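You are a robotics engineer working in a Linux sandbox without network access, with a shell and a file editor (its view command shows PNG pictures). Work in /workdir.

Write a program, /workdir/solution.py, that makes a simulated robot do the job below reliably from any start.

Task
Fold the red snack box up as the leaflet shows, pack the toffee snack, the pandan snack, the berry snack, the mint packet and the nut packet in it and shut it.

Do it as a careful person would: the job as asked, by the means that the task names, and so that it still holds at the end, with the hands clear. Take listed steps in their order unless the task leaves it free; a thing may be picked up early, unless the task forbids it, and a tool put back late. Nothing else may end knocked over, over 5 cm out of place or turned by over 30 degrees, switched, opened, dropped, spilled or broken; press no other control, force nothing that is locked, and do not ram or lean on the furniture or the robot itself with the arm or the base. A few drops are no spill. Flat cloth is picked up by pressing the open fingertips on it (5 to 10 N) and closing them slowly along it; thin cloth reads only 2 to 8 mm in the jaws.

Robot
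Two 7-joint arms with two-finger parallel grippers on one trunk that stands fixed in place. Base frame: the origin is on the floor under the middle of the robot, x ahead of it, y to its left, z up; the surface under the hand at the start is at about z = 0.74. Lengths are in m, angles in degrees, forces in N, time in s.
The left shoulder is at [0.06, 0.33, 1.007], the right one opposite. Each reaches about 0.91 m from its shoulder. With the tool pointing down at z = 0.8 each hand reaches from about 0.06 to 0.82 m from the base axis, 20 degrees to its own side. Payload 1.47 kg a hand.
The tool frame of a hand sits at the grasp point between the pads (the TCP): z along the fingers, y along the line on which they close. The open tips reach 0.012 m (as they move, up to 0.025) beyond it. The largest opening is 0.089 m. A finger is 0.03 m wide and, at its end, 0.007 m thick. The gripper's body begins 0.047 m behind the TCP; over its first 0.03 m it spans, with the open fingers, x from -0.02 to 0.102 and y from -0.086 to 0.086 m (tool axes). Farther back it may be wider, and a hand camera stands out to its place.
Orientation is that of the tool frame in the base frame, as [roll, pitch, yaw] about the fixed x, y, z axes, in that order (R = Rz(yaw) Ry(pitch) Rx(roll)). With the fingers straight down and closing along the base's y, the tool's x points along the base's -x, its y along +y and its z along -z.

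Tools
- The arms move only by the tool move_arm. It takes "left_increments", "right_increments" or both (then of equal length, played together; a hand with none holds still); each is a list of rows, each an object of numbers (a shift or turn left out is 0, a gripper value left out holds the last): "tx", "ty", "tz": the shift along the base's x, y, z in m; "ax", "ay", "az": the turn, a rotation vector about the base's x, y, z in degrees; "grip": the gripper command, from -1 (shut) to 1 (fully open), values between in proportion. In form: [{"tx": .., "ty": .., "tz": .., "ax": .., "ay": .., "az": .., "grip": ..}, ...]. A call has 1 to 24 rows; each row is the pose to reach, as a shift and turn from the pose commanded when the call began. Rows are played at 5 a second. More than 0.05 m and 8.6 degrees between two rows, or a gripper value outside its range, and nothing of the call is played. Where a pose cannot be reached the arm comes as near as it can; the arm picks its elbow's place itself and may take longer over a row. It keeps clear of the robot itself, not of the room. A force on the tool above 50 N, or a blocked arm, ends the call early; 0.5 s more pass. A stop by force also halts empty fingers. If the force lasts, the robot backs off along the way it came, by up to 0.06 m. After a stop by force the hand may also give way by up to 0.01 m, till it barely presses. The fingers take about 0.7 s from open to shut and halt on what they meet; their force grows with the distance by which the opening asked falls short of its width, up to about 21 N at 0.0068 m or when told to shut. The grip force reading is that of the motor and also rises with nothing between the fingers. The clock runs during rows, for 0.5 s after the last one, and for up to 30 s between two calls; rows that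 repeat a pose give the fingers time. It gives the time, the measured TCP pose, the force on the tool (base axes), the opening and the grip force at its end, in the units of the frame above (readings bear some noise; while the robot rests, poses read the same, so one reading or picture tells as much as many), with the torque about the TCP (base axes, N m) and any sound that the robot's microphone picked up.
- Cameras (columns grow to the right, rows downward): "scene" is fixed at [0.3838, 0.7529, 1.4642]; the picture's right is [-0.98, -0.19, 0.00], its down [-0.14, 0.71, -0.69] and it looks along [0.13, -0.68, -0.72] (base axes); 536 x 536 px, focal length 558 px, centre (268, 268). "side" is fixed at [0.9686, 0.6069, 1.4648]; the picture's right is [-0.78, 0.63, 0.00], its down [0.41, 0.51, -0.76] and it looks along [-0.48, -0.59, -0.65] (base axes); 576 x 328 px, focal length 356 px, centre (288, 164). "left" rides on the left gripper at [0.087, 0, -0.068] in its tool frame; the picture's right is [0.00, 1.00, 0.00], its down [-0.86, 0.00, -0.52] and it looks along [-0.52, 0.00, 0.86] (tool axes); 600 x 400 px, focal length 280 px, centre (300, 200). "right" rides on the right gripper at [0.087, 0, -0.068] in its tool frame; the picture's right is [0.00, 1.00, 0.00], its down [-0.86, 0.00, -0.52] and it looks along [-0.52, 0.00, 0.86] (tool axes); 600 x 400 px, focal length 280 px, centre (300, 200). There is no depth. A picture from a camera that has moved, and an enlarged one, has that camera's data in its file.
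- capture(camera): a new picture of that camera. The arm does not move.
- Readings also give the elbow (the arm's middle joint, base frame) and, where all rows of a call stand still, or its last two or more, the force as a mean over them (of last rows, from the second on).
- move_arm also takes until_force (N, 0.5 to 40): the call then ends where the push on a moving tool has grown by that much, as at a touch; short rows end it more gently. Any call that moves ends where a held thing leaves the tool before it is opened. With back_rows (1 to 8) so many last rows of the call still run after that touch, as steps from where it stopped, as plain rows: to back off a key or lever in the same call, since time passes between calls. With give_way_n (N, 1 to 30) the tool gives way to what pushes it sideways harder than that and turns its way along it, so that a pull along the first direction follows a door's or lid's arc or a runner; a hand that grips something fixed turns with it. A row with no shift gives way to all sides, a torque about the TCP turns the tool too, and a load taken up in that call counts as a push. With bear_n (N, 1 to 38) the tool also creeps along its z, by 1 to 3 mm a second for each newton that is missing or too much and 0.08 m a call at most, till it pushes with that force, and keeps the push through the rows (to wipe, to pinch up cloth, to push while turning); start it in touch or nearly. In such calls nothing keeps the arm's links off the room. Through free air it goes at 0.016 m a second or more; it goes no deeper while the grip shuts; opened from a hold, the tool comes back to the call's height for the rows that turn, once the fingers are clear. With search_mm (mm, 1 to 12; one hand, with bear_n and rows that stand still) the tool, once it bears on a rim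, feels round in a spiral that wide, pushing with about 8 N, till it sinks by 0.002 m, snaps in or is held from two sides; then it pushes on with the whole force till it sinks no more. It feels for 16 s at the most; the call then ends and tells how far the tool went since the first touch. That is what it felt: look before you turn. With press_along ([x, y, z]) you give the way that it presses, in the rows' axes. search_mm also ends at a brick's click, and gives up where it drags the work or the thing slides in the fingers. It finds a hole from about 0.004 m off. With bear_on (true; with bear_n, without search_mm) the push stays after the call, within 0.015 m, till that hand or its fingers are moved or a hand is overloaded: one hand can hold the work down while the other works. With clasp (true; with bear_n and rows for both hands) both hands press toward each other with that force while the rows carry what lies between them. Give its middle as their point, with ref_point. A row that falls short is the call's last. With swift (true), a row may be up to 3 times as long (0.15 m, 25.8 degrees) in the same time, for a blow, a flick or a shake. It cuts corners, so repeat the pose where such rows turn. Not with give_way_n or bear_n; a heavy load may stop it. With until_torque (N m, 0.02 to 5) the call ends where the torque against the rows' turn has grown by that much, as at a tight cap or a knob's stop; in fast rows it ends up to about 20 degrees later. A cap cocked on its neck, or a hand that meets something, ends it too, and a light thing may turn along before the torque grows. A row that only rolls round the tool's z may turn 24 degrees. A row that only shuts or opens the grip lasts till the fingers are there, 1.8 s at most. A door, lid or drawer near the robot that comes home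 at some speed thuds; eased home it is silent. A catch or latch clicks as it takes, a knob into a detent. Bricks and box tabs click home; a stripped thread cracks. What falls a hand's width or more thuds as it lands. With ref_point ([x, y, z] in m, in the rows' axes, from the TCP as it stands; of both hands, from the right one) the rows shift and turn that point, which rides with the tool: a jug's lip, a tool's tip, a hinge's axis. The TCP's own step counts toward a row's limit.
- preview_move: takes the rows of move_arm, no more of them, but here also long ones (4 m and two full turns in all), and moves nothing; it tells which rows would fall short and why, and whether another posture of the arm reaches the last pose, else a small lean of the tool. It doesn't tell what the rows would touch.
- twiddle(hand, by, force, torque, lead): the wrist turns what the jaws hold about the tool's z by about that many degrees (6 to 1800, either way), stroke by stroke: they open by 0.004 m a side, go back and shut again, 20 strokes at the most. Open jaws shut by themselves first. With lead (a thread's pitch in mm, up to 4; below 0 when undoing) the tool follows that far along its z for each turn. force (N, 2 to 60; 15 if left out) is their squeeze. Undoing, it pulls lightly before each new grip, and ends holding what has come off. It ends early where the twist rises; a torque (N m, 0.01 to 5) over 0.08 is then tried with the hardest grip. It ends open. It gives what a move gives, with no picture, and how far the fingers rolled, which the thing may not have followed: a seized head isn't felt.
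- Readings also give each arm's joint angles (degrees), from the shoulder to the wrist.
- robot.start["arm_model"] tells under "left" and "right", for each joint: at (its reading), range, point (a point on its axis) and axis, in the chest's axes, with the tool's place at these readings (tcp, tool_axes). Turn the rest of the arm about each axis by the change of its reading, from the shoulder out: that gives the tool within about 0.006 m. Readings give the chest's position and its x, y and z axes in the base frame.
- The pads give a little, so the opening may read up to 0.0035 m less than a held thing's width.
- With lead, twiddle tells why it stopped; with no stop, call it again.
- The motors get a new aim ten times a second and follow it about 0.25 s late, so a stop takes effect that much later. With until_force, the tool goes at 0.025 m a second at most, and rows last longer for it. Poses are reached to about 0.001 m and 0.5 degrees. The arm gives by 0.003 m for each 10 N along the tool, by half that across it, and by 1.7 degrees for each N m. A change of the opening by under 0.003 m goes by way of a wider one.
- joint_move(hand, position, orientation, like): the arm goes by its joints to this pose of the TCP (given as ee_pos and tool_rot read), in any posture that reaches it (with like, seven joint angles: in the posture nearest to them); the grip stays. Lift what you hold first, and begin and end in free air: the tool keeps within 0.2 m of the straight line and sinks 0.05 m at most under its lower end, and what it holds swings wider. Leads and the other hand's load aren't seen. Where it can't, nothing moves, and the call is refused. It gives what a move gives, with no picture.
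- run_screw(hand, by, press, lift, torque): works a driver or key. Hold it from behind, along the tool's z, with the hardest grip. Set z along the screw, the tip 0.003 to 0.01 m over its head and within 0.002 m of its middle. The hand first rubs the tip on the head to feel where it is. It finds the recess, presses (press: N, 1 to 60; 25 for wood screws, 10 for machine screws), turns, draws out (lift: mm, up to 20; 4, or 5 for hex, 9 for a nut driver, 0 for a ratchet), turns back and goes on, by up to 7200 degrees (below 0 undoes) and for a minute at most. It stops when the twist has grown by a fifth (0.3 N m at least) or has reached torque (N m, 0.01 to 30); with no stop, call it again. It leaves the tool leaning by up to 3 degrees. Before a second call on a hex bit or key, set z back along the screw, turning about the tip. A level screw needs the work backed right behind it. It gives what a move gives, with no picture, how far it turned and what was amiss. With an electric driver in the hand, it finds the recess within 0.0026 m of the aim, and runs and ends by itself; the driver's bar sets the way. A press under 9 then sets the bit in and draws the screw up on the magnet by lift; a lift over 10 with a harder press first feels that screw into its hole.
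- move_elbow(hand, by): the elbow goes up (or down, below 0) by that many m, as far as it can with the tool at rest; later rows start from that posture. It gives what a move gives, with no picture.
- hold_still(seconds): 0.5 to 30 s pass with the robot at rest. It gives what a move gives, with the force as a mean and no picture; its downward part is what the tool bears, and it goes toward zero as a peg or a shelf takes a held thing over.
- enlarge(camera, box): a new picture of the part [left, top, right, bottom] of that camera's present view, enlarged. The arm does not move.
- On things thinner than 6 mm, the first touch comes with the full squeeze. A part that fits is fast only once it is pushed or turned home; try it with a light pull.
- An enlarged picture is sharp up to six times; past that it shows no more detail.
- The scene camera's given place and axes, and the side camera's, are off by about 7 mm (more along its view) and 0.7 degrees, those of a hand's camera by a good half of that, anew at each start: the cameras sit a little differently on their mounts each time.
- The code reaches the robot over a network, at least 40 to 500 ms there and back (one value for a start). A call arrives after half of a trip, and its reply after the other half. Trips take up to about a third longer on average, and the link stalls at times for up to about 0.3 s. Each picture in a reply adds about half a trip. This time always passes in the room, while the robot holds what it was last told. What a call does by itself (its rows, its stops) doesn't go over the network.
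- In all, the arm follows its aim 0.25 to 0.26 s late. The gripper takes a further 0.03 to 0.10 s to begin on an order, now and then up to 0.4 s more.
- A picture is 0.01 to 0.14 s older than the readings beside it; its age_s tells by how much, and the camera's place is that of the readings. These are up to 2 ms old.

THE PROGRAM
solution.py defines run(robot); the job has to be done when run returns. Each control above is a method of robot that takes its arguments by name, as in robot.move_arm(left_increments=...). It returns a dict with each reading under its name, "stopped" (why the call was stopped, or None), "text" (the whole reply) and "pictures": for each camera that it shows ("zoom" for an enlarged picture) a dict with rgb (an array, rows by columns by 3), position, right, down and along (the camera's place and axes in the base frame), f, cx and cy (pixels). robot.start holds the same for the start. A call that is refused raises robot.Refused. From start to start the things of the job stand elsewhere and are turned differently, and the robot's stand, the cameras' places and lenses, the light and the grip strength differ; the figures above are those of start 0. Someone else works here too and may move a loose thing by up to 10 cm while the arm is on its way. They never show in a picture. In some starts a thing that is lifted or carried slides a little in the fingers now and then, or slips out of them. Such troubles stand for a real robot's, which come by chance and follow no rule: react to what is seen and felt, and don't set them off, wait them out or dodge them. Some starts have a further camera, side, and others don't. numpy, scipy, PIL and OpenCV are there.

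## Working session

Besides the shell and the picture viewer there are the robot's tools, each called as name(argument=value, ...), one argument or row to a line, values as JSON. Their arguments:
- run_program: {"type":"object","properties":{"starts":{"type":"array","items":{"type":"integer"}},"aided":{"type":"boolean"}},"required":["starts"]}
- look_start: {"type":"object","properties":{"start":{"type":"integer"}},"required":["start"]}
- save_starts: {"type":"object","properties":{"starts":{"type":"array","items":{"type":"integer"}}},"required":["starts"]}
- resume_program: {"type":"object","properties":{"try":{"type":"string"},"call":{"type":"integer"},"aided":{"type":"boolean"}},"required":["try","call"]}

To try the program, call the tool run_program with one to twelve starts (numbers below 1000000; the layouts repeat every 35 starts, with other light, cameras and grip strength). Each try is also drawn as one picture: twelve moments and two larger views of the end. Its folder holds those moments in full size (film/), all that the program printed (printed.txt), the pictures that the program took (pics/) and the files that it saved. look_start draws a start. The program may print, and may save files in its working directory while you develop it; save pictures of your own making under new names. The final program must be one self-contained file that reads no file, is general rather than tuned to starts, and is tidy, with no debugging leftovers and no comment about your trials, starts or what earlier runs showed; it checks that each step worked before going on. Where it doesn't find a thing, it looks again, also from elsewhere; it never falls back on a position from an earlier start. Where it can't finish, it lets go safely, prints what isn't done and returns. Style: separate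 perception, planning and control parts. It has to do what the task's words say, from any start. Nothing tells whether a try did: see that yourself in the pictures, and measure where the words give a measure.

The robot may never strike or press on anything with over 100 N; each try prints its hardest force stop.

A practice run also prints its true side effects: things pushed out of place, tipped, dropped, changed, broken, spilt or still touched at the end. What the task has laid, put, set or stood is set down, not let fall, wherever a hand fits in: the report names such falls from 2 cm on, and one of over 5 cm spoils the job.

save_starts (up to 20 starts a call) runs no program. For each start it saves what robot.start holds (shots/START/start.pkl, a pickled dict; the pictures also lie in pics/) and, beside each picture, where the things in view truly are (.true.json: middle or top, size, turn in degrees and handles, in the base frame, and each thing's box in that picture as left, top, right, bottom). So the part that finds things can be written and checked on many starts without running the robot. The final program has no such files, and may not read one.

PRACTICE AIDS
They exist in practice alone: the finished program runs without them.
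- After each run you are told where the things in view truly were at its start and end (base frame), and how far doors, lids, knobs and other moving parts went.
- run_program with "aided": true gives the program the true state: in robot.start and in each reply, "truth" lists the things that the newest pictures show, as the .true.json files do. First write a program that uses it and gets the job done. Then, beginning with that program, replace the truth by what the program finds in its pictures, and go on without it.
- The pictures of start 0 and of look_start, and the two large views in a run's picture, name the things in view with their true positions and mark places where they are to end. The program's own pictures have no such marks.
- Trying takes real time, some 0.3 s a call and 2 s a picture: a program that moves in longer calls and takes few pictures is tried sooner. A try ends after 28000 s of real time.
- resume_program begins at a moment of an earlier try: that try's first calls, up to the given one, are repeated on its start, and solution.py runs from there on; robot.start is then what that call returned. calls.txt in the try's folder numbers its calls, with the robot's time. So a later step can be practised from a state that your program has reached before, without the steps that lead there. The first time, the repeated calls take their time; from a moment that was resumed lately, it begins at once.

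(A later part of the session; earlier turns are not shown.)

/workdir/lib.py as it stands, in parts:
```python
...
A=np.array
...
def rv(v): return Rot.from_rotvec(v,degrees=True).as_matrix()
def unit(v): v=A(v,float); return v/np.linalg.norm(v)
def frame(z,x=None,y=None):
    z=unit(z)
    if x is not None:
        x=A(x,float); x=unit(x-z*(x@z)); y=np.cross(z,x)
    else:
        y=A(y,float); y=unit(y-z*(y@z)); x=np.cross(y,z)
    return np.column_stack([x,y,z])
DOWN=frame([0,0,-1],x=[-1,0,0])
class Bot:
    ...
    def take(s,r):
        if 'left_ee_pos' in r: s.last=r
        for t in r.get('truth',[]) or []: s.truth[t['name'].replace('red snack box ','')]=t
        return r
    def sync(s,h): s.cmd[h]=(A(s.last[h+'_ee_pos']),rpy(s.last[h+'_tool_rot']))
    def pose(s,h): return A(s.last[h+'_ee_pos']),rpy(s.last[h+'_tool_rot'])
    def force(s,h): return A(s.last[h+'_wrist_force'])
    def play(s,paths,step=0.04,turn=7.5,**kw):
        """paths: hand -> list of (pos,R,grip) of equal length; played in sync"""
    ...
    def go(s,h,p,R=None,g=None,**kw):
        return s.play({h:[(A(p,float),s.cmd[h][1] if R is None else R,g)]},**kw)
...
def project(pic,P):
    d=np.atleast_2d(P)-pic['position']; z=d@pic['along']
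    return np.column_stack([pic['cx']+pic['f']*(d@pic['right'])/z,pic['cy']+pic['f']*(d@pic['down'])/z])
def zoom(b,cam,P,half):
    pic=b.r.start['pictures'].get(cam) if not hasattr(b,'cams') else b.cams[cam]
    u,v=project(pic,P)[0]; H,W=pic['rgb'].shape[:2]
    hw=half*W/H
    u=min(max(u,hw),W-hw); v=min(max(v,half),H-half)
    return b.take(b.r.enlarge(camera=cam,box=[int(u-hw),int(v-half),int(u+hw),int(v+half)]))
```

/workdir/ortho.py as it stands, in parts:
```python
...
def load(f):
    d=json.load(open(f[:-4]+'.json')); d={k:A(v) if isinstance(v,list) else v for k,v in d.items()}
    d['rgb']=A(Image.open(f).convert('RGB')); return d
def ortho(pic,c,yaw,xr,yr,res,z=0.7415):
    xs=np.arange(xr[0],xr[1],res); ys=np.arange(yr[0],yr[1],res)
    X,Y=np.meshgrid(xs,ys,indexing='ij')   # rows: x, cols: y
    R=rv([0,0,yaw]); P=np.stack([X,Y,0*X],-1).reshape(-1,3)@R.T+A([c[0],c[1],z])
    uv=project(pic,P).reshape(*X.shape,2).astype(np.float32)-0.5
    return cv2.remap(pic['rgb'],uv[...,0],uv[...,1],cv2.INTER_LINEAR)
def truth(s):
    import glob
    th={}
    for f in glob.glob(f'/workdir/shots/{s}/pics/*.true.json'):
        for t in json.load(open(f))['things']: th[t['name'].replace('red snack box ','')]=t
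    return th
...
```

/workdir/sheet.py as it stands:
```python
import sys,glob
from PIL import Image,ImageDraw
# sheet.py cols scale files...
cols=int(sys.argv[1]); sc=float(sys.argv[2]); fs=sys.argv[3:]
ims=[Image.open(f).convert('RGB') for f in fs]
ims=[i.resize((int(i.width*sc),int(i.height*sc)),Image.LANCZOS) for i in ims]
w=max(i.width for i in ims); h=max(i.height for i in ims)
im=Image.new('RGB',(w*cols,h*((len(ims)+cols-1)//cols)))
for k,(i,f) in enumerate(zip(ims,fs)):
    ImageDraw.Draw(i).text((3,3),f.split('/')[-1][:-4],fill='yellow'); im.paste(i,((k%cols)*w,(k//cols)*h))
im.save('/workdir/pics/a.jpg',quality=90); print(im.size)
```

View /workdir/pics/a.jpg

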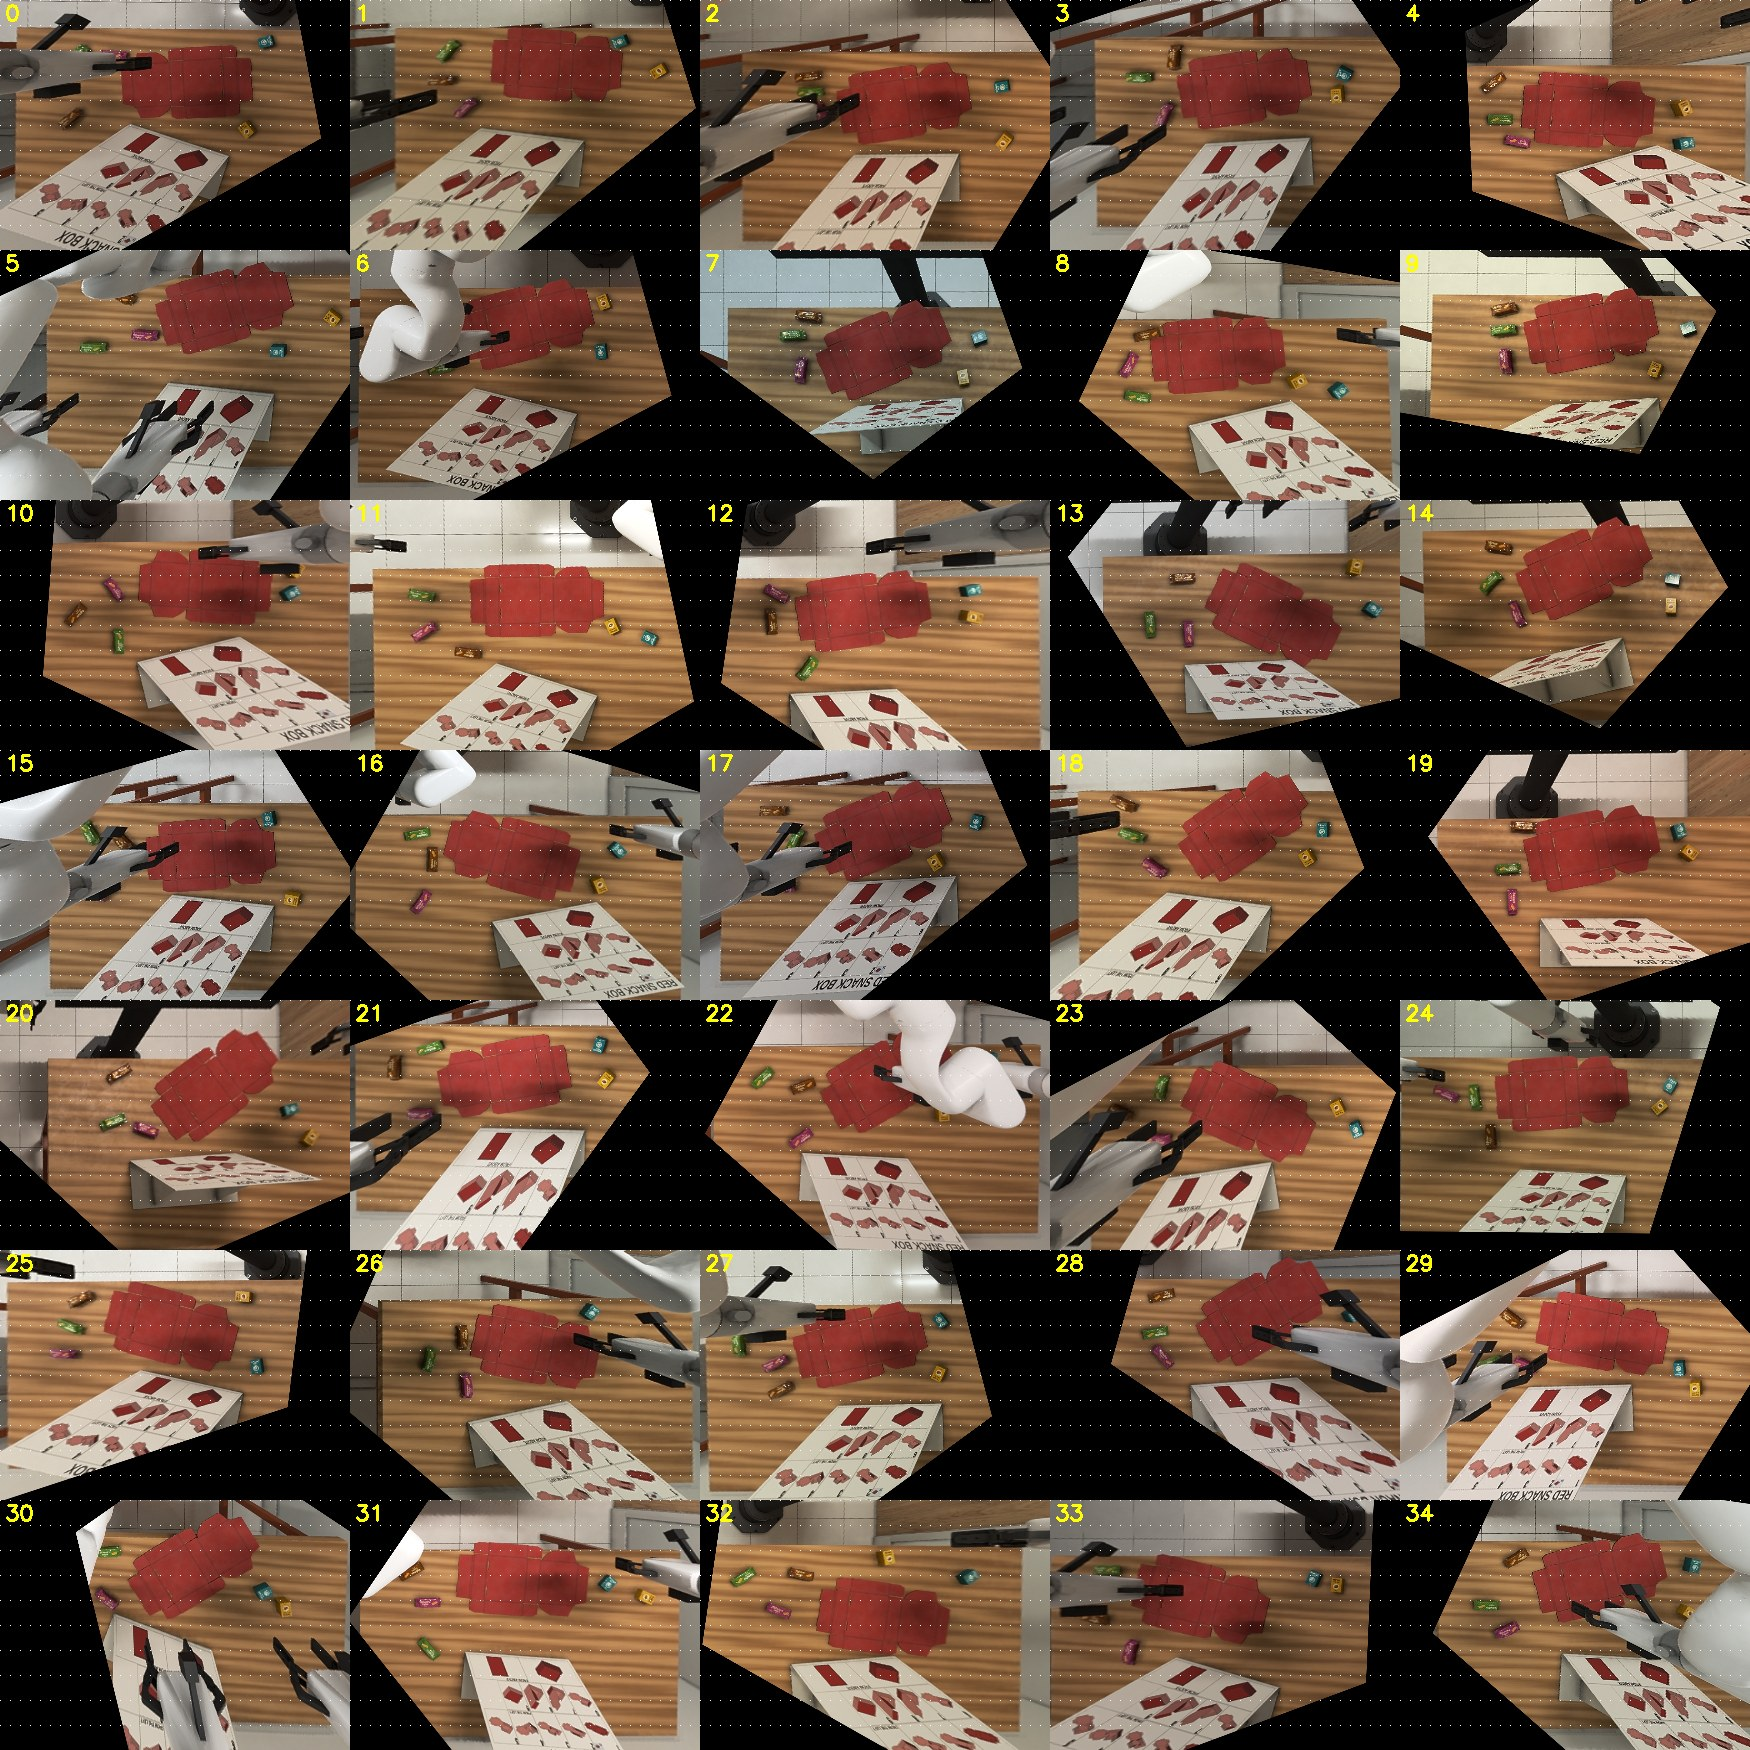

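```bash
cd /workdir; cat > t.py <<'E'
from ortho import *
pic=load('runs/004_start11/pics/012_left.png')
o=ortho(pic,[0.6,-0.017],0.45,(-0.16,0.16),(-0.21,0.35),0.0003125)
pic=load('runs/004_start11/pics/004_left.png')
o=o.copy()
for k in range(-20,36,2):
    c=int((k*0.01+0.21)/0.0003125); o[::8,c]=255; cv2.putText(o,str(k),(c-8,12),0,0.45,(255,255,0),1)
for k in range(-14,16,2):
    c=int((k*0.01+0.16)/0.0003125); o[c,::8]=255; cv2.putText(o,str(k),(2,c),0,0.45,(255,255,0),1)
Image.fromarray(o).save('pics/a.jpg',quality=90)
# precise hinge geometry from truth in box frame
acc={}
for s in range(35):
    th=truth(s); b=th['red snack box']; c=A(b['centre'])
    # refine yaw with far parts
    for n,t in th.items():
        if 'pivot' in t:
            R=rv([0,0,b['yaw']])
            acc.setdefault(n,[]).append(np.r_[(A(t['pivot'])-c)@R,(A(t['centre'])-c)@R,(A(t.get('handles',[t['centre']])[0])-c)@R])
for n,v in acc.items(): print(n,len(v),np.round(np.mean(v,0)[[0,1,3,4,6,7]]*1000,1))
E
python3 t.py
cat > solution.py <<'E'
import sys; sys.path.insert(0,'/workdir')
from lib import *
def run(robot):
    b=Bot(robot)
    # right hand camera looks at the left gripper
    P=A([0.45,0.05,1.0])
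    b.go('right',[0.45,-0.3,1.05])
    b.go('left',P,DOWN,1)
    look=unit([0,1,0]); 
    Rc=np.column_stack([[0,0,0],[0,0,0],[0,0,0]])
    # camera axes in tool: right (0,1,0), down (-.857,0,-.516), along (-.516,0,.857)
    C=np.column_stack([[0,1,0],[-.8566,0,-.516],[-.516,0,.8566]])
    W=np.column_stack([[-1,0,0],[0,0,1],[0,1,0]])
    Rt=W@C.T
    cam=P+A([-0.0,-0.33,0.09])
    p=cam-Rt@A([0.087,0,-0.068])
    e=Rot.from_matrix(Rt).as_euler('xyz',degrees=True)
    r=b.take(robot.joint_move(hand='right',position=list(p),orientation=list(e))); b.sync('right'); print(r['text'])
    for yaw in (0,-90):
        for g in (1,0,-1):
            b.go('left',P,rv([0,0,yaw])@DOWN,g)
            b.go('left',P,None,g)
            r=robot.enlarge(camera='right',box=[105,70,495,330])
            print(b.pose('left'),b.last['left_grip_width'])
E
```

```text
lid flap 23 [3.000e-01 2.875e+02 3.000e-01 3.096e+02 3.000e-01 3.246e+02]
right lid wing 21 [ 87.2 211.1 107.6 214.3 124.3 226.8]
lid 31 [1.000e-01 1.346e+02 1.000e-01 2.112e+02 1.000e-01 2.112e+02]
right front ear 10 [ 118.8  -78.6  117.8 -107.8  113.5 -130.4]
right side 7 [ 9.150e+01 -1.000e-01  1.182e+02 -1.000e-01  1.182e+02 -1.000e-01]
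front wall 20 [  -0.   -81.6    0.  -108.3    0.  -108.3]
wall top 24 [   0.  -134.5   -0.  -138.2   -0.  -138.2]
inner wall 22 [-1.000e-01 -1.414e+02 -1.000e-01 -1.675e+02 -2.000e-01 -1.856e+02]
left lid wing 30 [ -86.9  211.4 -107.2  214.7 -123.7  227.1]
left front ear 30 [-118.8  -78.2 -118.  -107.5 -107.4 -130.2]
left back ear 28 [-118.7   78.3 -118.   107.7 -107.3  130.2]
back wall 32 [ -0.   81.5   0.  108.3   0.  108.3]
left side 22 [ -91.4   -0.  -118.2   -0.  -118.2   -0. ]
right back ear 15 [118.7  77.7 118.3 107.2 114.1 129.9]
```

View /workdir/pics/a.jpg

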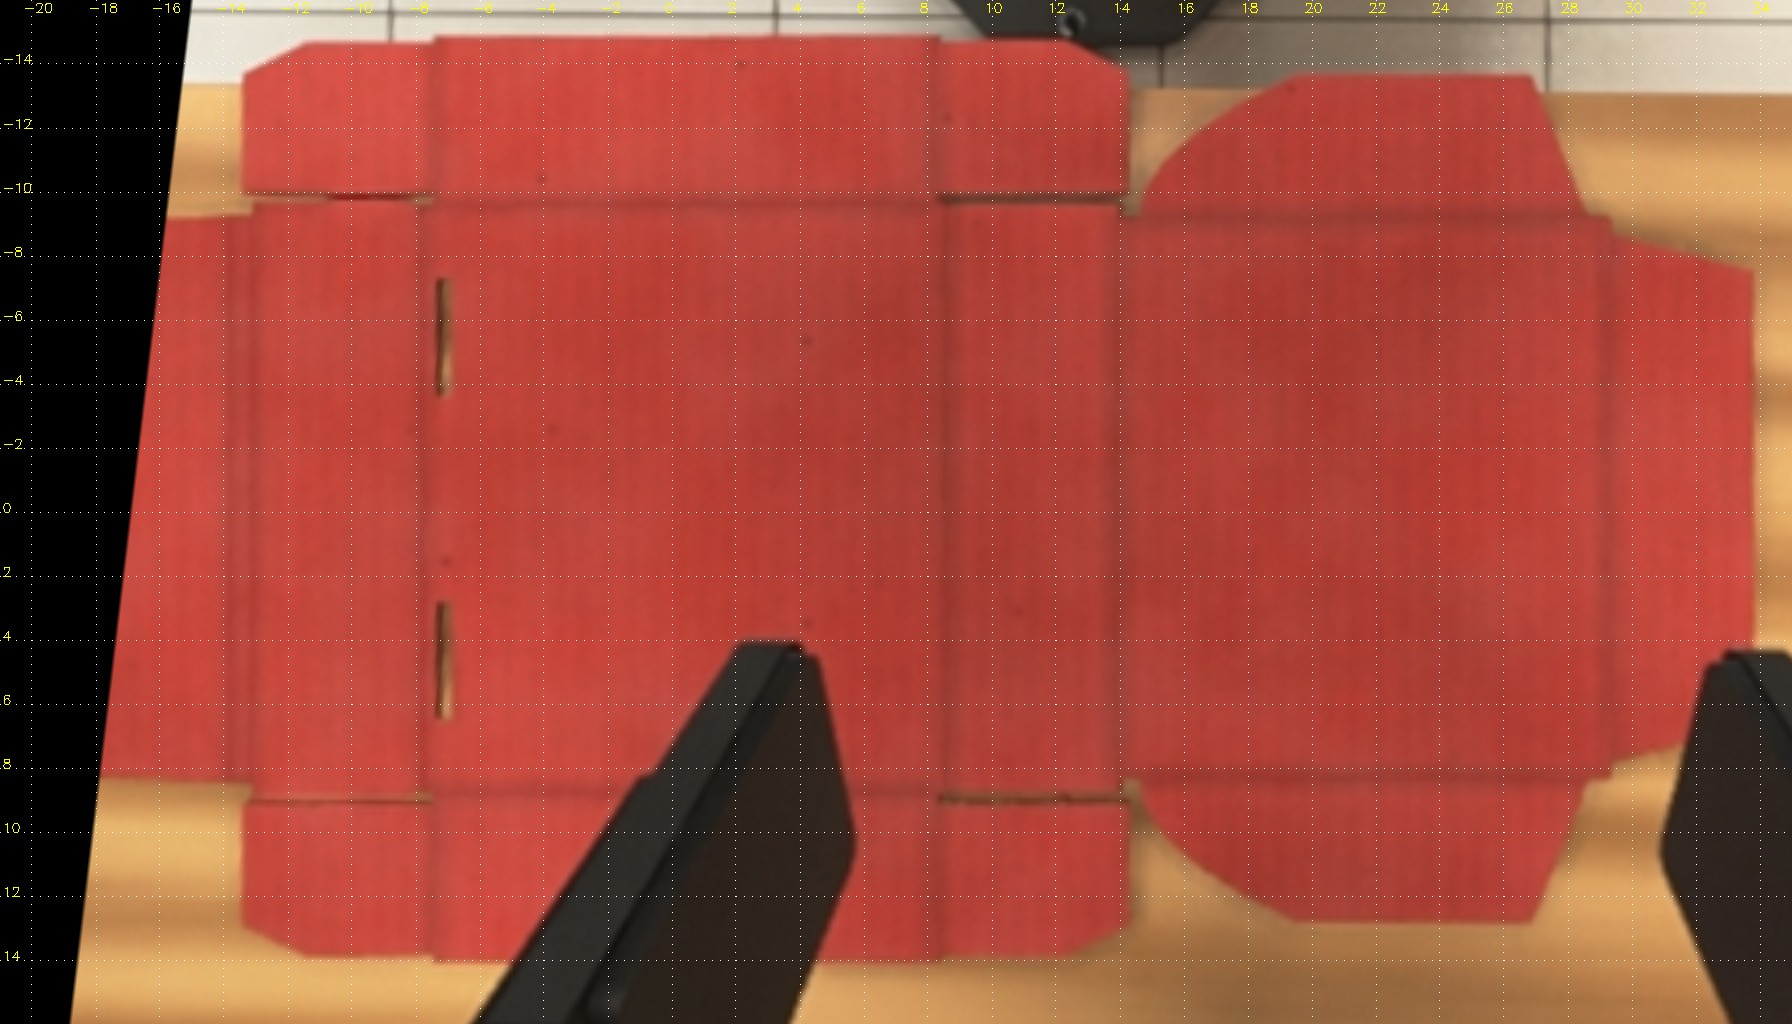

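run_program(
  starts=[11],
)

```text
start 11: the program ran to its end; ended at 28 s after 21 calls; force stops 0; side effects: none; picture: runs/005_start11/film.png
truly, at the start (base frame, m): red snack box middle [0.6, -0.017, 0.741], turned 0.0 degrees; toffee snack middle [0.804, -0.218, 0.749], turned -97.0 degrees; red snack box inside top [0.6, -0.015, 0.743], turned 0.0 degrees; pandan snack middle [0.576, -0.397, 0.749], turned 79.0 degrees; berry snack middle [0.72, -0.388, 0.749], turned 123.0 degrees; mint packet middle [0.752, 0.499, 0.749], turned -25.0 degrees; nut packet middle [0.703, 0.354, 0.75], turned -66.0 degrees; red snack box left front ear middle [0.483, -0.125, 0.741], turned to -0.0 degrees (shut 90.0, open 0.0); red snack box inner wall middle [0.602, -0.184, 0.741], turned to -0.0 degrees (shut 90.0, open 0.0); red snack box left side middle [0.482, -0.018, 0.741], turned to -0.0 degrees (shut 90.0, open 0.0); red snack box wall top middle [0.601, -0.155, 0.741], turned to -0.0 degrees (shut 90.0, open 0.0); red snack box front wall middle [0.601, -0.125, 0.741], turned to -0.0 degrees (shut 90.0, open 0.0); red snack box left back ear middle [0.481, 0.09, 0.741], turned to 0.0 degrees (shut 90.0, open 0.0); red snack box right front ear middle [0.719, -0.123, 0.741], turned to -0.0 degrees (shut 90.0, open 0.0); red snack box back wall middle [0.599, 0.092, 0.741], turned to -0.0 degrees (shut 90.0, open 0.0); red snack box right side middle [0.718, -0.016, 0.741], turned to 0.0 degrees (shut 90.0, open 0.0)
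truly, at the end (base frame, m): red snack box middle [0.6, -0.017, 0.741], turned 0.0 degrees; toffee snack middle [0.804, -0.218, 0.749], turned -97.0 degrees; red snack box inside top [0.6, -0.015, 0.743], turned 0.0 degrees; pandan snack middle [0.576, -0.397, 0.749], turned 79.0 degrees; berry snack middle [0.72, -0.388, 0.749], turned 123.0 degrees; mint packet middle [0.752, 0.499, 0.749], turned -25.0 degrees; nut packet middle [0.703, 0.354, 0.75], turned -66.0 degrees; red snack box left back ear middle [0.481, 0.09, 0.741], turned to 0.0 degrees (shut 90.0, open 0.0); red snack box left side middle [0.482, -0.018, 0.741], turned to -0.0 degrees (shut 90.0, open 0.0); red snack box left lid wing middle [0.491, 0.197, 0.741], turned to 0.0 degrees (shut 90.0, open 0.0); red snack box back wall middle [0.599, 0.092, 0.741], turned to -0.0 degrees (shut 90.0, open 0.0); red snack box left front ear middle [0.483, -0.125, 0.741], turned to -0.0 degrees (shut 90.0, open 0.0); red snack box lid middle [0.598, 0.195, 0.741], turned to 0.0 degrees (shut 90.0, open 0.0); red snack box front wall middle [0.601, -0.125, 0.741], turned to -0.0 degrees (shut 90.0, open 0.0); red snack box wall top middle [0.601, -0.155, 0.741], turned to -0.0 degrees (shut 90.0, open 0.0); red snack box right back ear middle [0.717, 0.092, 0.741], turned to 0.0 degrees (shut 90.0, open 0.0)
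truly, parts that move: red snack box left front ear turns from 90 (shut) to 0 (open) degrees: -0 at the start, -0 to -0 on the way, -0 at the end; red snack box inner wall turns from 90 (shut) to 0 (open) degrees: -0 at the start, -0 to -0 on the way, -0 at the end; red snack box left side turns from 90 (shut) to 0 (open) degrees: -0 at the start, -0 to -0 on the way, -0 at the end; red snack box wall top turns from 90 (shut) to 0 (open) degrees: -0 at the start, -0 to -0 on the way, -0 at the end; red snack box front wall turns from 90 (shut) to 0 (open) degrees: -0 at the start, -0 to -0 on the way, -0 at the end; red snack box left back ear turns from 90 (shut) to 0 (open) degrees: 0 at the start, 0 to 0 on the way, 0 at the end; red snack box right front ear turns from 90 (shut) to 0 (open) degrees: -0 at the start, -0 to -0 on the way, -0 at the end; red snack box back wall turns from 90 (shut) to 0 (open) degrees: -0 at the start, -0 to -0 on the way, -0 at the end
t: 11.2
left_ee_pos: [0.449, 0.0485, 1.0021]
left_tool_rot: [180.0, 0.0, 180.0]
left_wrist_force: [-0.2, 0.3, 0.5]
left_moment: [0.02, -0.01, -0.04]
left_grip_width: 0.0887
left_grasp_force: 0.1
left_joint angles: [-72.7, -60.5, 72.6, 105.4, 56.7, 96.9, 175.3]
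left_elbow: [0.0318, 0.0814, 1.1672]
right_ee_pos: [0.4504, -0.177, 1.1292]
right_tool_rot: [-179.9, 58.9, -89.8]
right_wrist_force: [0.0, 0.0, -0.3]
right_moment: [-0.03, 0.03, 0.02]
right_grip_width: 0.0889
right_grasp_force: 0.1
right_joint angles: [-17.4, -15.8, 7.8, 122.4, 59.6, 90.1, 70.2]
right_elbow: [0.0382, -0.3134, 1.303]
chest position: [0.0001, 0.0002, 1.0072]
chest axes: [[1.0, 0.0, 0.0], [0.0, 1.0, 0.0], [0.0, 0.0, 1.0]]
(array([0.4492, 0.0476, 1.001 ]), array([[-1.00000000e+00,  1.22464680e-16,  1.49975978e-32],
       [ 1.22464680e-16,  1.00000000e+00,  1.22464680e-16],
       [ 0.00000000e+00,  1.22464680e-16, -1.00000000e+00]])) 0.0887
(array([0.4492, 0.0476, 1.001 ]), array([[-1.00000000e+00,  1.22464680e-16,  1.49975978e-32],
       [ 1.22464680e-16,  1.00000000e+00,  1.22464680e-16],
       [ 0.00000000e+00,  1.22464680e-16, -1.00000000e+00]])) 0.0451
(array([0.4492, 0.0476, 1.001 ]), array([[-1.00000000e+00,  1.22464680e-16,  1.49975978e-32],
       [ 1.22464680e-16,  1.00000000e+00,  1.22464680e-16],
       [ 0.00000000e+00,  1.22464680e-16, -1.00000000e+00]])) 0.0
(array([0.4496, 0.0497, 1.0002]), array([[ 1.66533454e-16,  9.99993908e-01,  3.49065142e-03],
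       [ 1.00000000e+00, -1.66533454e-16, -2.16840434e-19],
       [ 2.16840434e-19,  3.49065142e-03, -9.99993908e-01]])) 0.089
(array([0.4496, 0.0497, 1.0002]), array([[ 1.66533454e-16,  9.99993908e-01,  3.49065142e-03],
       [ 1.00000000e+00, -1.66533454e-16, -2.16840434e-19],
       [ 2.16840434e-19,  3.49065142e-03, -9.99993908e-01]])) 0.0442
(array([0.4496, 0.0497, 1.0002]), array([[ 1.66533454e-16,  9.99993908e-01,  3.49065142e-03],
       [ 1.00000000e+00, -1.66533454e-16, -2.16840434e-19],
       [ 2.16840434e-19,  3.49065142e-03, -9.99993908e-01]])) 0.0
```

```bash
cd /workdir; cat > t.py <<'E'
from ortho import *
import glob
fs=sorted(glob.glob('runs/005_start11/pics/*zoom.png'))
tiles=[]
for i,f in enumerate(fs):
    pic=load(f); P=A([0.4494,0.0476,1.001]) if i<3 else A([0.4496,0.0497,1.0002])
    res=0.0005
    u=np.arange(-0.14,0.14,res); v=np.arange(0.26,-0.05,-res)
    U,V=np.meshgrid(u,v)
    Q=P+np.stack([U,0*U,V],-1).reshape(-1,3)
    uv=project(pic,Q).reshape(*U.shape,2).astype(np.float32)-.5
    o=cv2.remap(pic['rgb'],uv[...,0],uv[...,1],cv2.INTER_LINEAR)
    o=(255*(o/255.)**0.6).astype(np.uint8)
    for k in range(-12,14,2):
        c=int((k*0.01+0.14)/res); o[::6,c]=(255,0,0); cv2.putText(o,str(k),(c-8,12),0,0.4,(255,255,0),1)
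    for k in range(-4,26,2):
        c=int((0.26-k*0.01)/res); o[c,::6]=(255,0,0); cv2.putText(o,str(k),(2,c),0,0.4,(255,255,0),1)
    tiles.append(o)
Image.fromarray(np.vstack([np.hstack(tiles[:3]),np.hstack(tiles[3:])])).save('pics/a.jpg',quality=90)
E
python3 t.py; python3 -c "
import mujoco; print(mujoco.__version__)"
```

```text
3.10.0
```

View /workdir/pics/a.jpg

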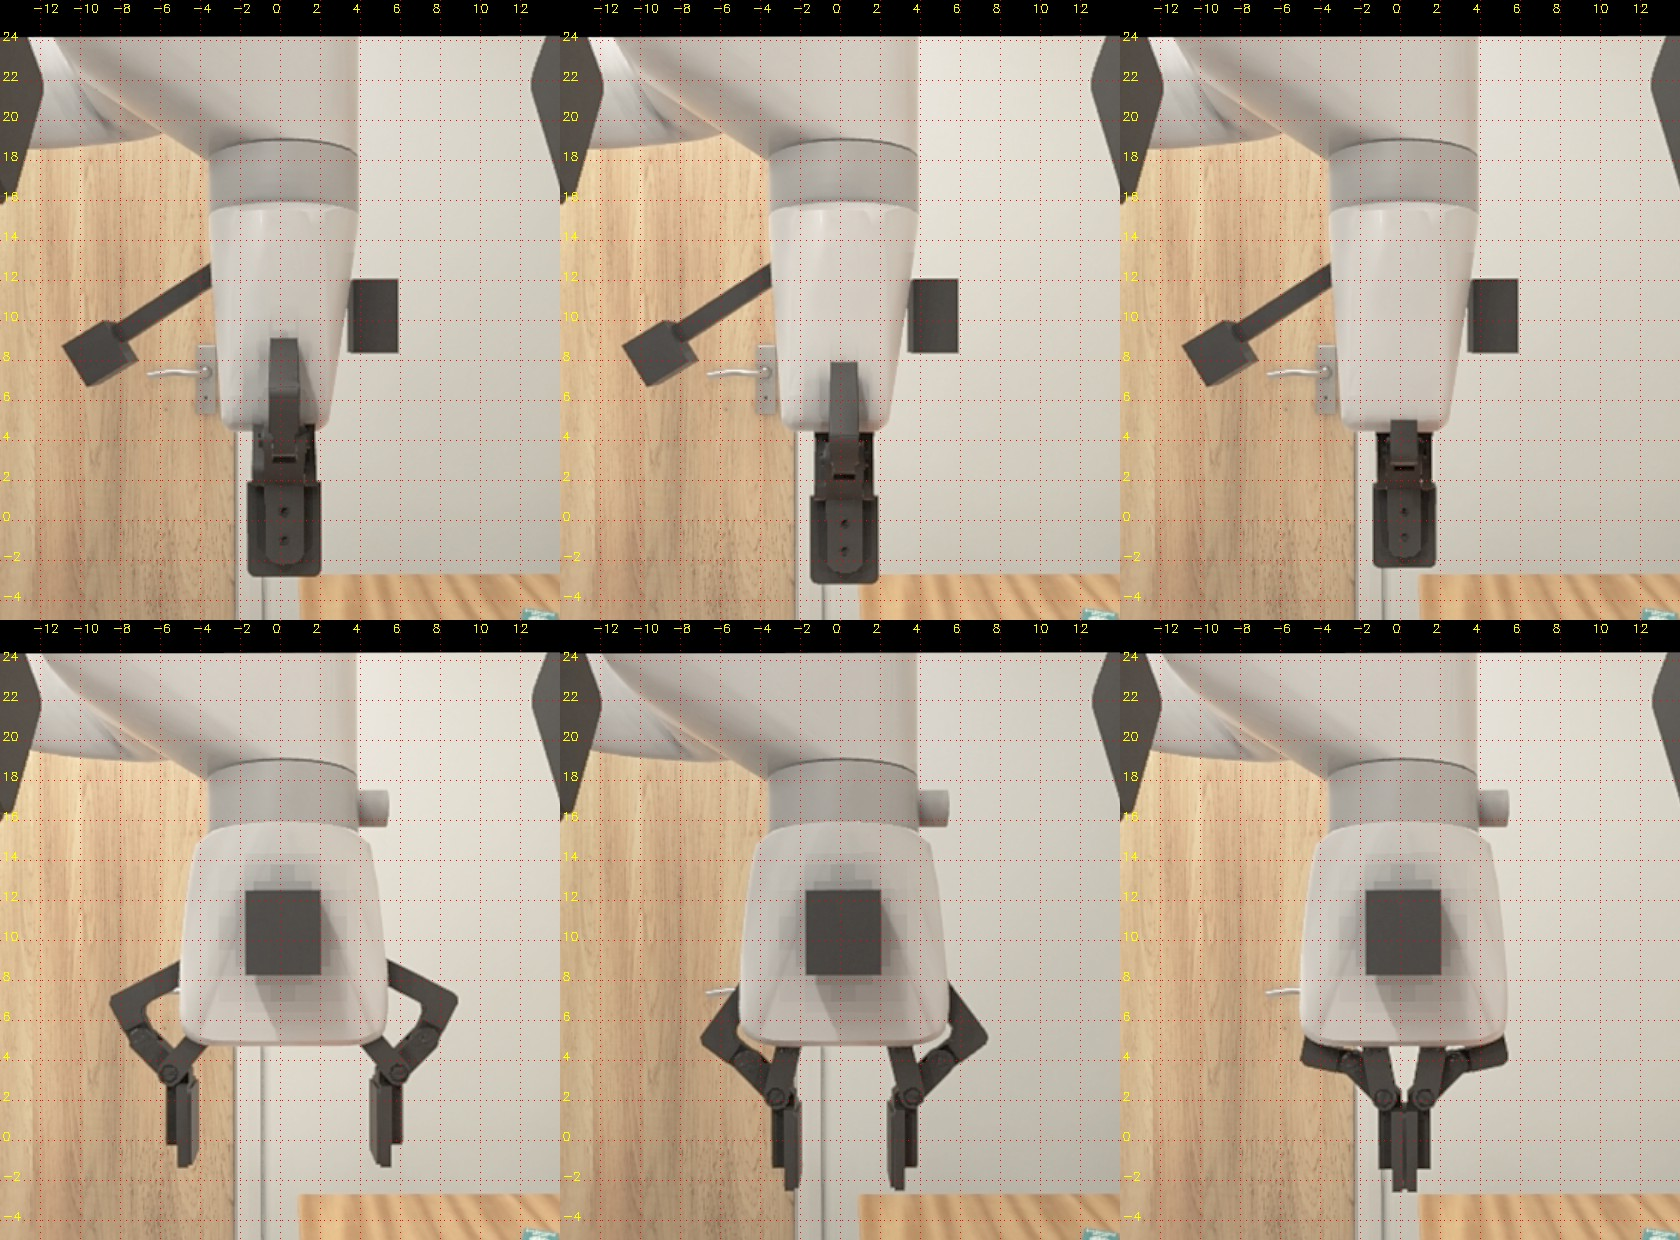

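```bash
cd /workdir
cat >> lib.py <<'E'
def tip(w): return 0.012-0.042+math.sqrt(0.055**2-(w/2-0.009)**2)
class Arm:
    def __init__(s,start,h):
        m=start['arm_model'][h]; c=A(start['chest position']); s.q0=A(m['at']); s.lim=A(m['range'])
        s.pt=A(m['point'])+c; s.ax=A([unit(a) for a in m['axis']]); s.p0=A(m['tcp'])+c
        s.R0=Rot.from_matrix(A(m['tool_axes']).T).as_matrix()
        s.K=[A([[0,-a[2],a[1]],[a[2],0,-a[0]],[-a[1],a[0],0]]) for a in s.ax]
    def fk(s,q):
        R=np.eye(3); t=np.zeros(3); P=[];X=[]
        for i,d in enumerate(np.radians(q-s.q0)):
            P.append(R@s.pt[i]+t); X.append(R@s.ax[i])
            Ri=np.eye(3)+math.sin(d)*s.K[i]+(1-math.cos(d))*s.K[i]@s.K[i]
            t=t+R@(s.pt[i]-Ri@s.pt[i]); R=R@Ri
        return R@s.p0+t,R@s.R0,A(P),A(X)
    def ik(s,p,R,q=None,n=80):
        if q is None:
            az=np.degrees(math.atan2(p[1]-s.pt[0][1],p[0]-s.pt[0][0]))*s.ax[0][2]
            best=None
            for j7 in(-120,0,120):
                r=s.ik(p,R,A([az,20,0,90,0,70,j7],float))
                if best is None or r[1]+1e-6*abs(r[0][6])<best[1]+1e-6*abs(best[0][6]): best=r
            return best
        q=A(q,float)
        for it in range(n):
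            pp,RR,P,X=s.fk(q); e=np.r_[p-pp,0.3*Rot.from_matrix(R@RR.T).as_rotvec()]
            J=np.vstack([np.cross(X,pp-P).T,0.3*X.T]); Ji=J.T@np.linalg.inv(J@J.T+1e-4*np.eye(6))
            z=np.zeros(7); z[2]=-0.3*np.radians(q[2])*(it<n-15)
            d=Ji@e+z-Ji@(J@z); d*=min(1,0.3/np.abs(d).max()) if np.abs(d).max()>0 else 1
            q=np.clip(q+np.degrees(d),s.lim[:,0]+3,s.lim[:,1]-3)
        return q,np.linalg.norm(e)
def jump(b,h,p,R):
    if not hasattr(b,'arms'): b.arms={k:Arm(b.r.start,k) for k in('left','right')}
    q,e=b.arms[h].ik(A(p),R)
    r=b.take(b.r.joint_move(hand=h,position=[float(x) for x in p],orientation=[float(x) for x in Rot.from_matrix(R).as_euler('xyz',degrees=True)],like=[float(x) for x in q]))
    b.sync(h); print('jump',h,np.round(q),round(e,4),r[h+'_joint angles'],r['stopped'])
    return r
def angles(b,r=None):
    T=r['truth'] if r else b.truth.values()
    return ' '.join(f"{''.join(w[0] for w in t['name'].split()[3:])}={t['now']:.0f}" for t in T if 'now' in t and abs(t['now'])>0.4)
def boxpose(b):
    t=b.truth['red snack box']; return A(t['centre'][:2]+[0.74]),rv([0,0,t['yaw']])
def st(b,h):
    L=b.last; return f"{h[0]} p{np.round(b.pose(h)[0]*1000,1)} f{L[h+'_wrist_force']} w{L[h+'_grip_width']}"
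E
cat > solution.py <<'E'
import sys; sys.path.insert(0,'/workdir')
from lib import *
def run(robot):
    b=Bot(robot); c,B=boxpose(b)
    W=lambda x,y,z: c+B@A([x,y,z])
    RL=B@rv([-20,0,0])@frame([0,0,-1],x=[0,1,0]); RR=B@frame([0,0,-1],x=[0,-1,0])
    T=lambda p,R: p-R[:,2]*0.0243
    b.play({h:[(*b.cmd[h],-1)] for h in('left','right')})
    jump(b,'left',T(W(0,0.09,0.15),RL),RL); jump(b,'right',T(W(-0.16,-0.03,0.15),RR),RR)
    b.play({'left':[(T(W(0,0.07,0.02),RL),RL,-1)],'right':[(T(W(-0.16,-0.03,0.02),RR),RR,-1)]})
    r=b.go('left',T(W(0,0.07,-0.005),RL),until_force=10); print(r['text']); print(st(b,'left'), 'truth' in r)
    r=b.go('right',T(W(-0.16,-0.03,-0.005),RR),until_force=3,step=0.003); print(st(b,'right'))
    p=b.pose('right')[0]+A([0,0,0.0008]); r=b.go('right',p); print(st(b,'right'))
    r=b.go('right',p+B@A([0.02,0,0]),until_force=2,step=0.002); print(st(b,'right'),st(b,'left'))
    p=b.pose('right')[0]; print((p-c)@B)
    for th in (5,10,20,30,45,60,75,90):
        t=np.radians(th)
        r=b.go('right',p+B@A([0.053*(1-np.cos(t))+0.0004,0,0.053*np.sin(t)*(1 if th<50 else 0.8)]),step=0.004)
        r2=zoom(b,'scene',W(-0.1,0,0),60)
        print(th,st(b,'right'),b.force('left'),angles(b,r),'|',angles(b,r2))
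    b.go('right',b.cmd['right'][0]+B@A([-0.04,0,0]))
    for i in range(3):
        robot.hold_still(seconds=3); r2=zoom(b,'scene',W(-0.1,0,0),60); print(angles(b,r2))
E
```

```text
(no output)
```

run_program(
  starts=[3],
  aided=true,
)

```text
start 3: the program ran to its end; ended at 51 s after 31 calls; force stops 0; side effects: snack box back is still touched; picture: runs/006_start3/film.png
truly, at the start (base frame, m): red snack box middle [0.57, -0.011, 0.741], turned 8.0 degrees; toffee snack middle [0.435, -0.213, 0.749], turned -6.0 degrees; red snack box inside top [0.57, -0.009, 0.743], turned 8.0 degrees; pandan snack middle [0.514, -0.358, 0.749], turned -91.0 degrees; berry snack middle [0.667, -0.256, 0.749], turned 157.0 degrees; mint packet middle [0.499, 0.465, 0.749], turned 154.0 degrees; nut packet middle [0.58, 0.44, 0.75], turned 95.0 degrees; red snack box left front ear middle [0.469, -0.134, 0.741], turned to -0.0 degrees (shut 90.0, open 0.0); red snack box left lid wing middle [0.432, 0.186, 0.741], turned to 0.0 degrees (shut 90.0, open 0.0); red snack box left back ear middle [0.437, 0.079, 0.741], turned to 0.0 degrees (shut 90.0, open 0.0); red snack box left side middle [0.453, -0.028, 0.741], turned to 0.0 degrees (shut 90.0, open 0.0); red snack box wall top middle [0.59, -0.147, 0.741], turned to -0.0 degrees (shut 90.0, open 0.0); red snack box inner wall middle [0.595, -0.176, 0.741], turned to -0.0 degrees (shut 90.0, open 0.0); red snack box front wall middle [0.586, -0.118, 0.741], turned to -0.0 degrees (shut 90.0, open 0.0); red snack box lid middle [0.539, 0.198, 0.741], turned to 0.0 degrees (shut 90.0, open 0.0); red snack box back wall middle [0.554, 0.097, 0.741], turned to -0.0 degrees (shut 90.0, open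 0.0)
truly, at the end (base frame, m): red snack box middle [0.57, -0.01, 0.741], turned 8.0 degrees; toffee snack middle [0.435, -0.213, 0.749], turned -6.0 degrees; red snack box inside top [0.569, -0.009, 0.743], turned 8.0 degrees; pandan snack middle [0.514, -0.358, 0.749], turned -91.0 degrees; berry snack middle [0.667, -0.256, 0.749], turned 157.0 degrees; mint packet middle [0.499, 0.465, 0.749], turned 154.0 degrees; nut packet middle [0.58, 0.44, 0.75], turned 95.0 degrees; red snack box back wall middle [0.554, 0.097, 0.741], turned to 0.0 degrees (shut 90.0, open 0.0); red snack box left side middle [0.453, -0.028, 0.742], turned to 0.0 degrees (shut 90.0, open 0.0); red snack box left front ear middle [0.469, -0.134, 0.742], turned to -0.0 degrees (shut 90.0, open 0.0); red snack box right back ear middle [0.671, 0.113, 0.742], turned to 0.0 degrees (shut 90.0, open 0.0); red snack box left back ear middle [0.437, 0.079, 0.742], turned to 0.0 degrees (shut 90.0, open 0.0); red snack box lid middle [0.539, 0.199, 0.741], turned to -0.0 degrees (shut 90.0, open 0.0); red snack box right side middle [0.687, 0.007, 0.742], turned to 0.0 degrees (shut 90.0, open 0.0); red snack box front wall middle [0.586, -0.117, 0.741], turned to -0.0 degrees (shut 90.0, open 0.0); red snack box right lid wing middle [0.644, 0.218, 0.741], turned to 0.0 degrees (shut 90.0, open 0.0)
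truly, parts that move: red snack box left front ear turns from 90 (shut) to 0 (open) degrees: -0 at the start, -0 to -0 on the way, -0 at the end; red snack box left lid wing turns from 90 (shut) to 0 (open) degrees: 0 at the start, 0 to 0 on the way, 0 at the end; red snack box left back ear turns from 90 (shut) to 0 (open) degrees: 0 at the start, 0 to 0 on the way, 0 at the end; red snack box left side turns from 90 (shut) to 0 (open) degrees: 0 at the start, 0 to 0 on the way, 0 at the end; red snack box wall top turns from 90 (shut) to 0 (open) degrees: -0 at the start, -0 to -0 on the way, -0 at the end; red snack box inner wall turns from 90 (shut) to 0 (open) degrees: -0 at the start, -0 to -0 on the way, -0 at the end; red snack box front wall turns from 90 (shut) to 0 (open) degrees: -0 at the start, -0 to -0 on the way, -0 at the end; red snack box lid turns from 90 (shut) to 0 (open) degrees: 0 at the start, 0 to 0 on the way, -0 at the end
102.5] None
jump right [ 37.  -1.   0. 127.  -0.  54. 119.] 0.0 [49.1, -1.4, -12.1, 127.6, -0.5, 53.5, 119.1] None
  ! left stopped stopped in row 1 (left hand): the force on the tool changed by as much as was asked; the commanded pose now lies on the row's line, as far along as the tool got off [ 0.0028 -0.0002  0.0129]
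t: 17.2
left_ee_pos: [0.5619, 0.0663, 0.7707]
left_tool_rot: [-180.0, 20.0, 97.9]
left_wrist_force: [-0.7, 0.2, 1.1]
left_moment: [-0.01, 0.02, -0.05]
left_grip_width: 0.0001
left_grasp_force: 21.9
left_joint angles: [21.6, 30.0, 3.0, 114.4, 33.4, 28.8, 93.4]
left_elbow: [0.2374, 0.2597, 1.2334]
right_ee_pos: [0.417, -0.0638, 0.7844]
right_tool_rot: [-180.0, -0.1, -82.3]
right_wrist_force: [-0.2, 0.1, 0.1]
right_moment: [0.02, 0.02, -0.02]
right_grip_width: 0.0
right_grasp_force: 22.2
right_joint angles: [47.4, 14.0, -10.4, 133.9, 4.5, 32.5, 115.7]
right_elbow: [0.1485, -0.2456, 1.2774]
left joints allow a turn about the tool's z of: [330.0, -90.0]
chest position: [0.0, 0.0001, 1.007]
chest axes: [[1.0, 0.0, 0.0], [0.0, 1.0, 0.0], [0.0, 0.0, 1.0]]
stopped in row 1 (left hand): the force on the tool changed by as much as was asked; the commanded pose now lies on the row's line, as far along as the tool got
l p[561.9  66.3 770.7] f[-0.7, 0.2, 1.1] w0.0001 True
  ! right stopped stopped in row 9 (right hand): the force on the tool changed by as much as was asked; the commanded pose now lies on the row's line, as far along as the tool got off [ 0.0027 -0.0009  0.0052]
r p[418.4 -63.9 764.5] f[0.9, -0.5, 0.0] w0.0
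r p[417.6 -63.1 765.4] f[-0.8, -0.1, -0.9] w0.0
  ! right stopped stopped in row 4 (right hand): the force on the tool changed by as much as was asked; the commanded pose now lies on the row's line, as far along as the tool got off [-0.0174 -0.0025 -0.0009]
r p[420.8 -63.6 764.4] f[0.0, -0.4, 0.7] w0.0 l p[560.9  66.6 771. ] f[-0.4, 0.1, -0.3] w0.0001
[-0.1550685  -0.03132347  0.0244    ]
5 r p[422.1 -62.9 769.1] f[0.1, 0.6, 0.2] w0.0 [ 0.  -0.1 -0.2]  | 
10 r p[422.3 -62.6 774.2] f[0.4, -0.6, -1.1] w0.0 [0.5 0.2 0. ]  | 
20 r p[424.6 -62.9 783.2] f[1.3, 0.2, 0.3] w0.0 [-0.4  0.   0.5]  | 
30 r p[429.1 -62.  790.7] f[-0.8, 0.3, -0.1] w0.0 [-0.9 -0.3  0.1]  | 
45 r p[435.1 -61.2 803.7] f[0.4, -0.5, 0.1] w0.0 [ 0.5 -0.5  0.4]  | 
60 r p[446.9 -59.  802. ] f[0.3, 0.4, -0.7] w0.0 [-0.1 -1.2  0. ]  | 
75 r p[460.3 -57.4 806.5] f[0.4, -0.6, 0.1] w0.0 [0.  0.7 0.4]  | 
90 r p[473.8 -56.3 806.9] f[-0.1, 0.3, 0.9] w0.0 [ 0.2 -0.4 -0.2]  |
```

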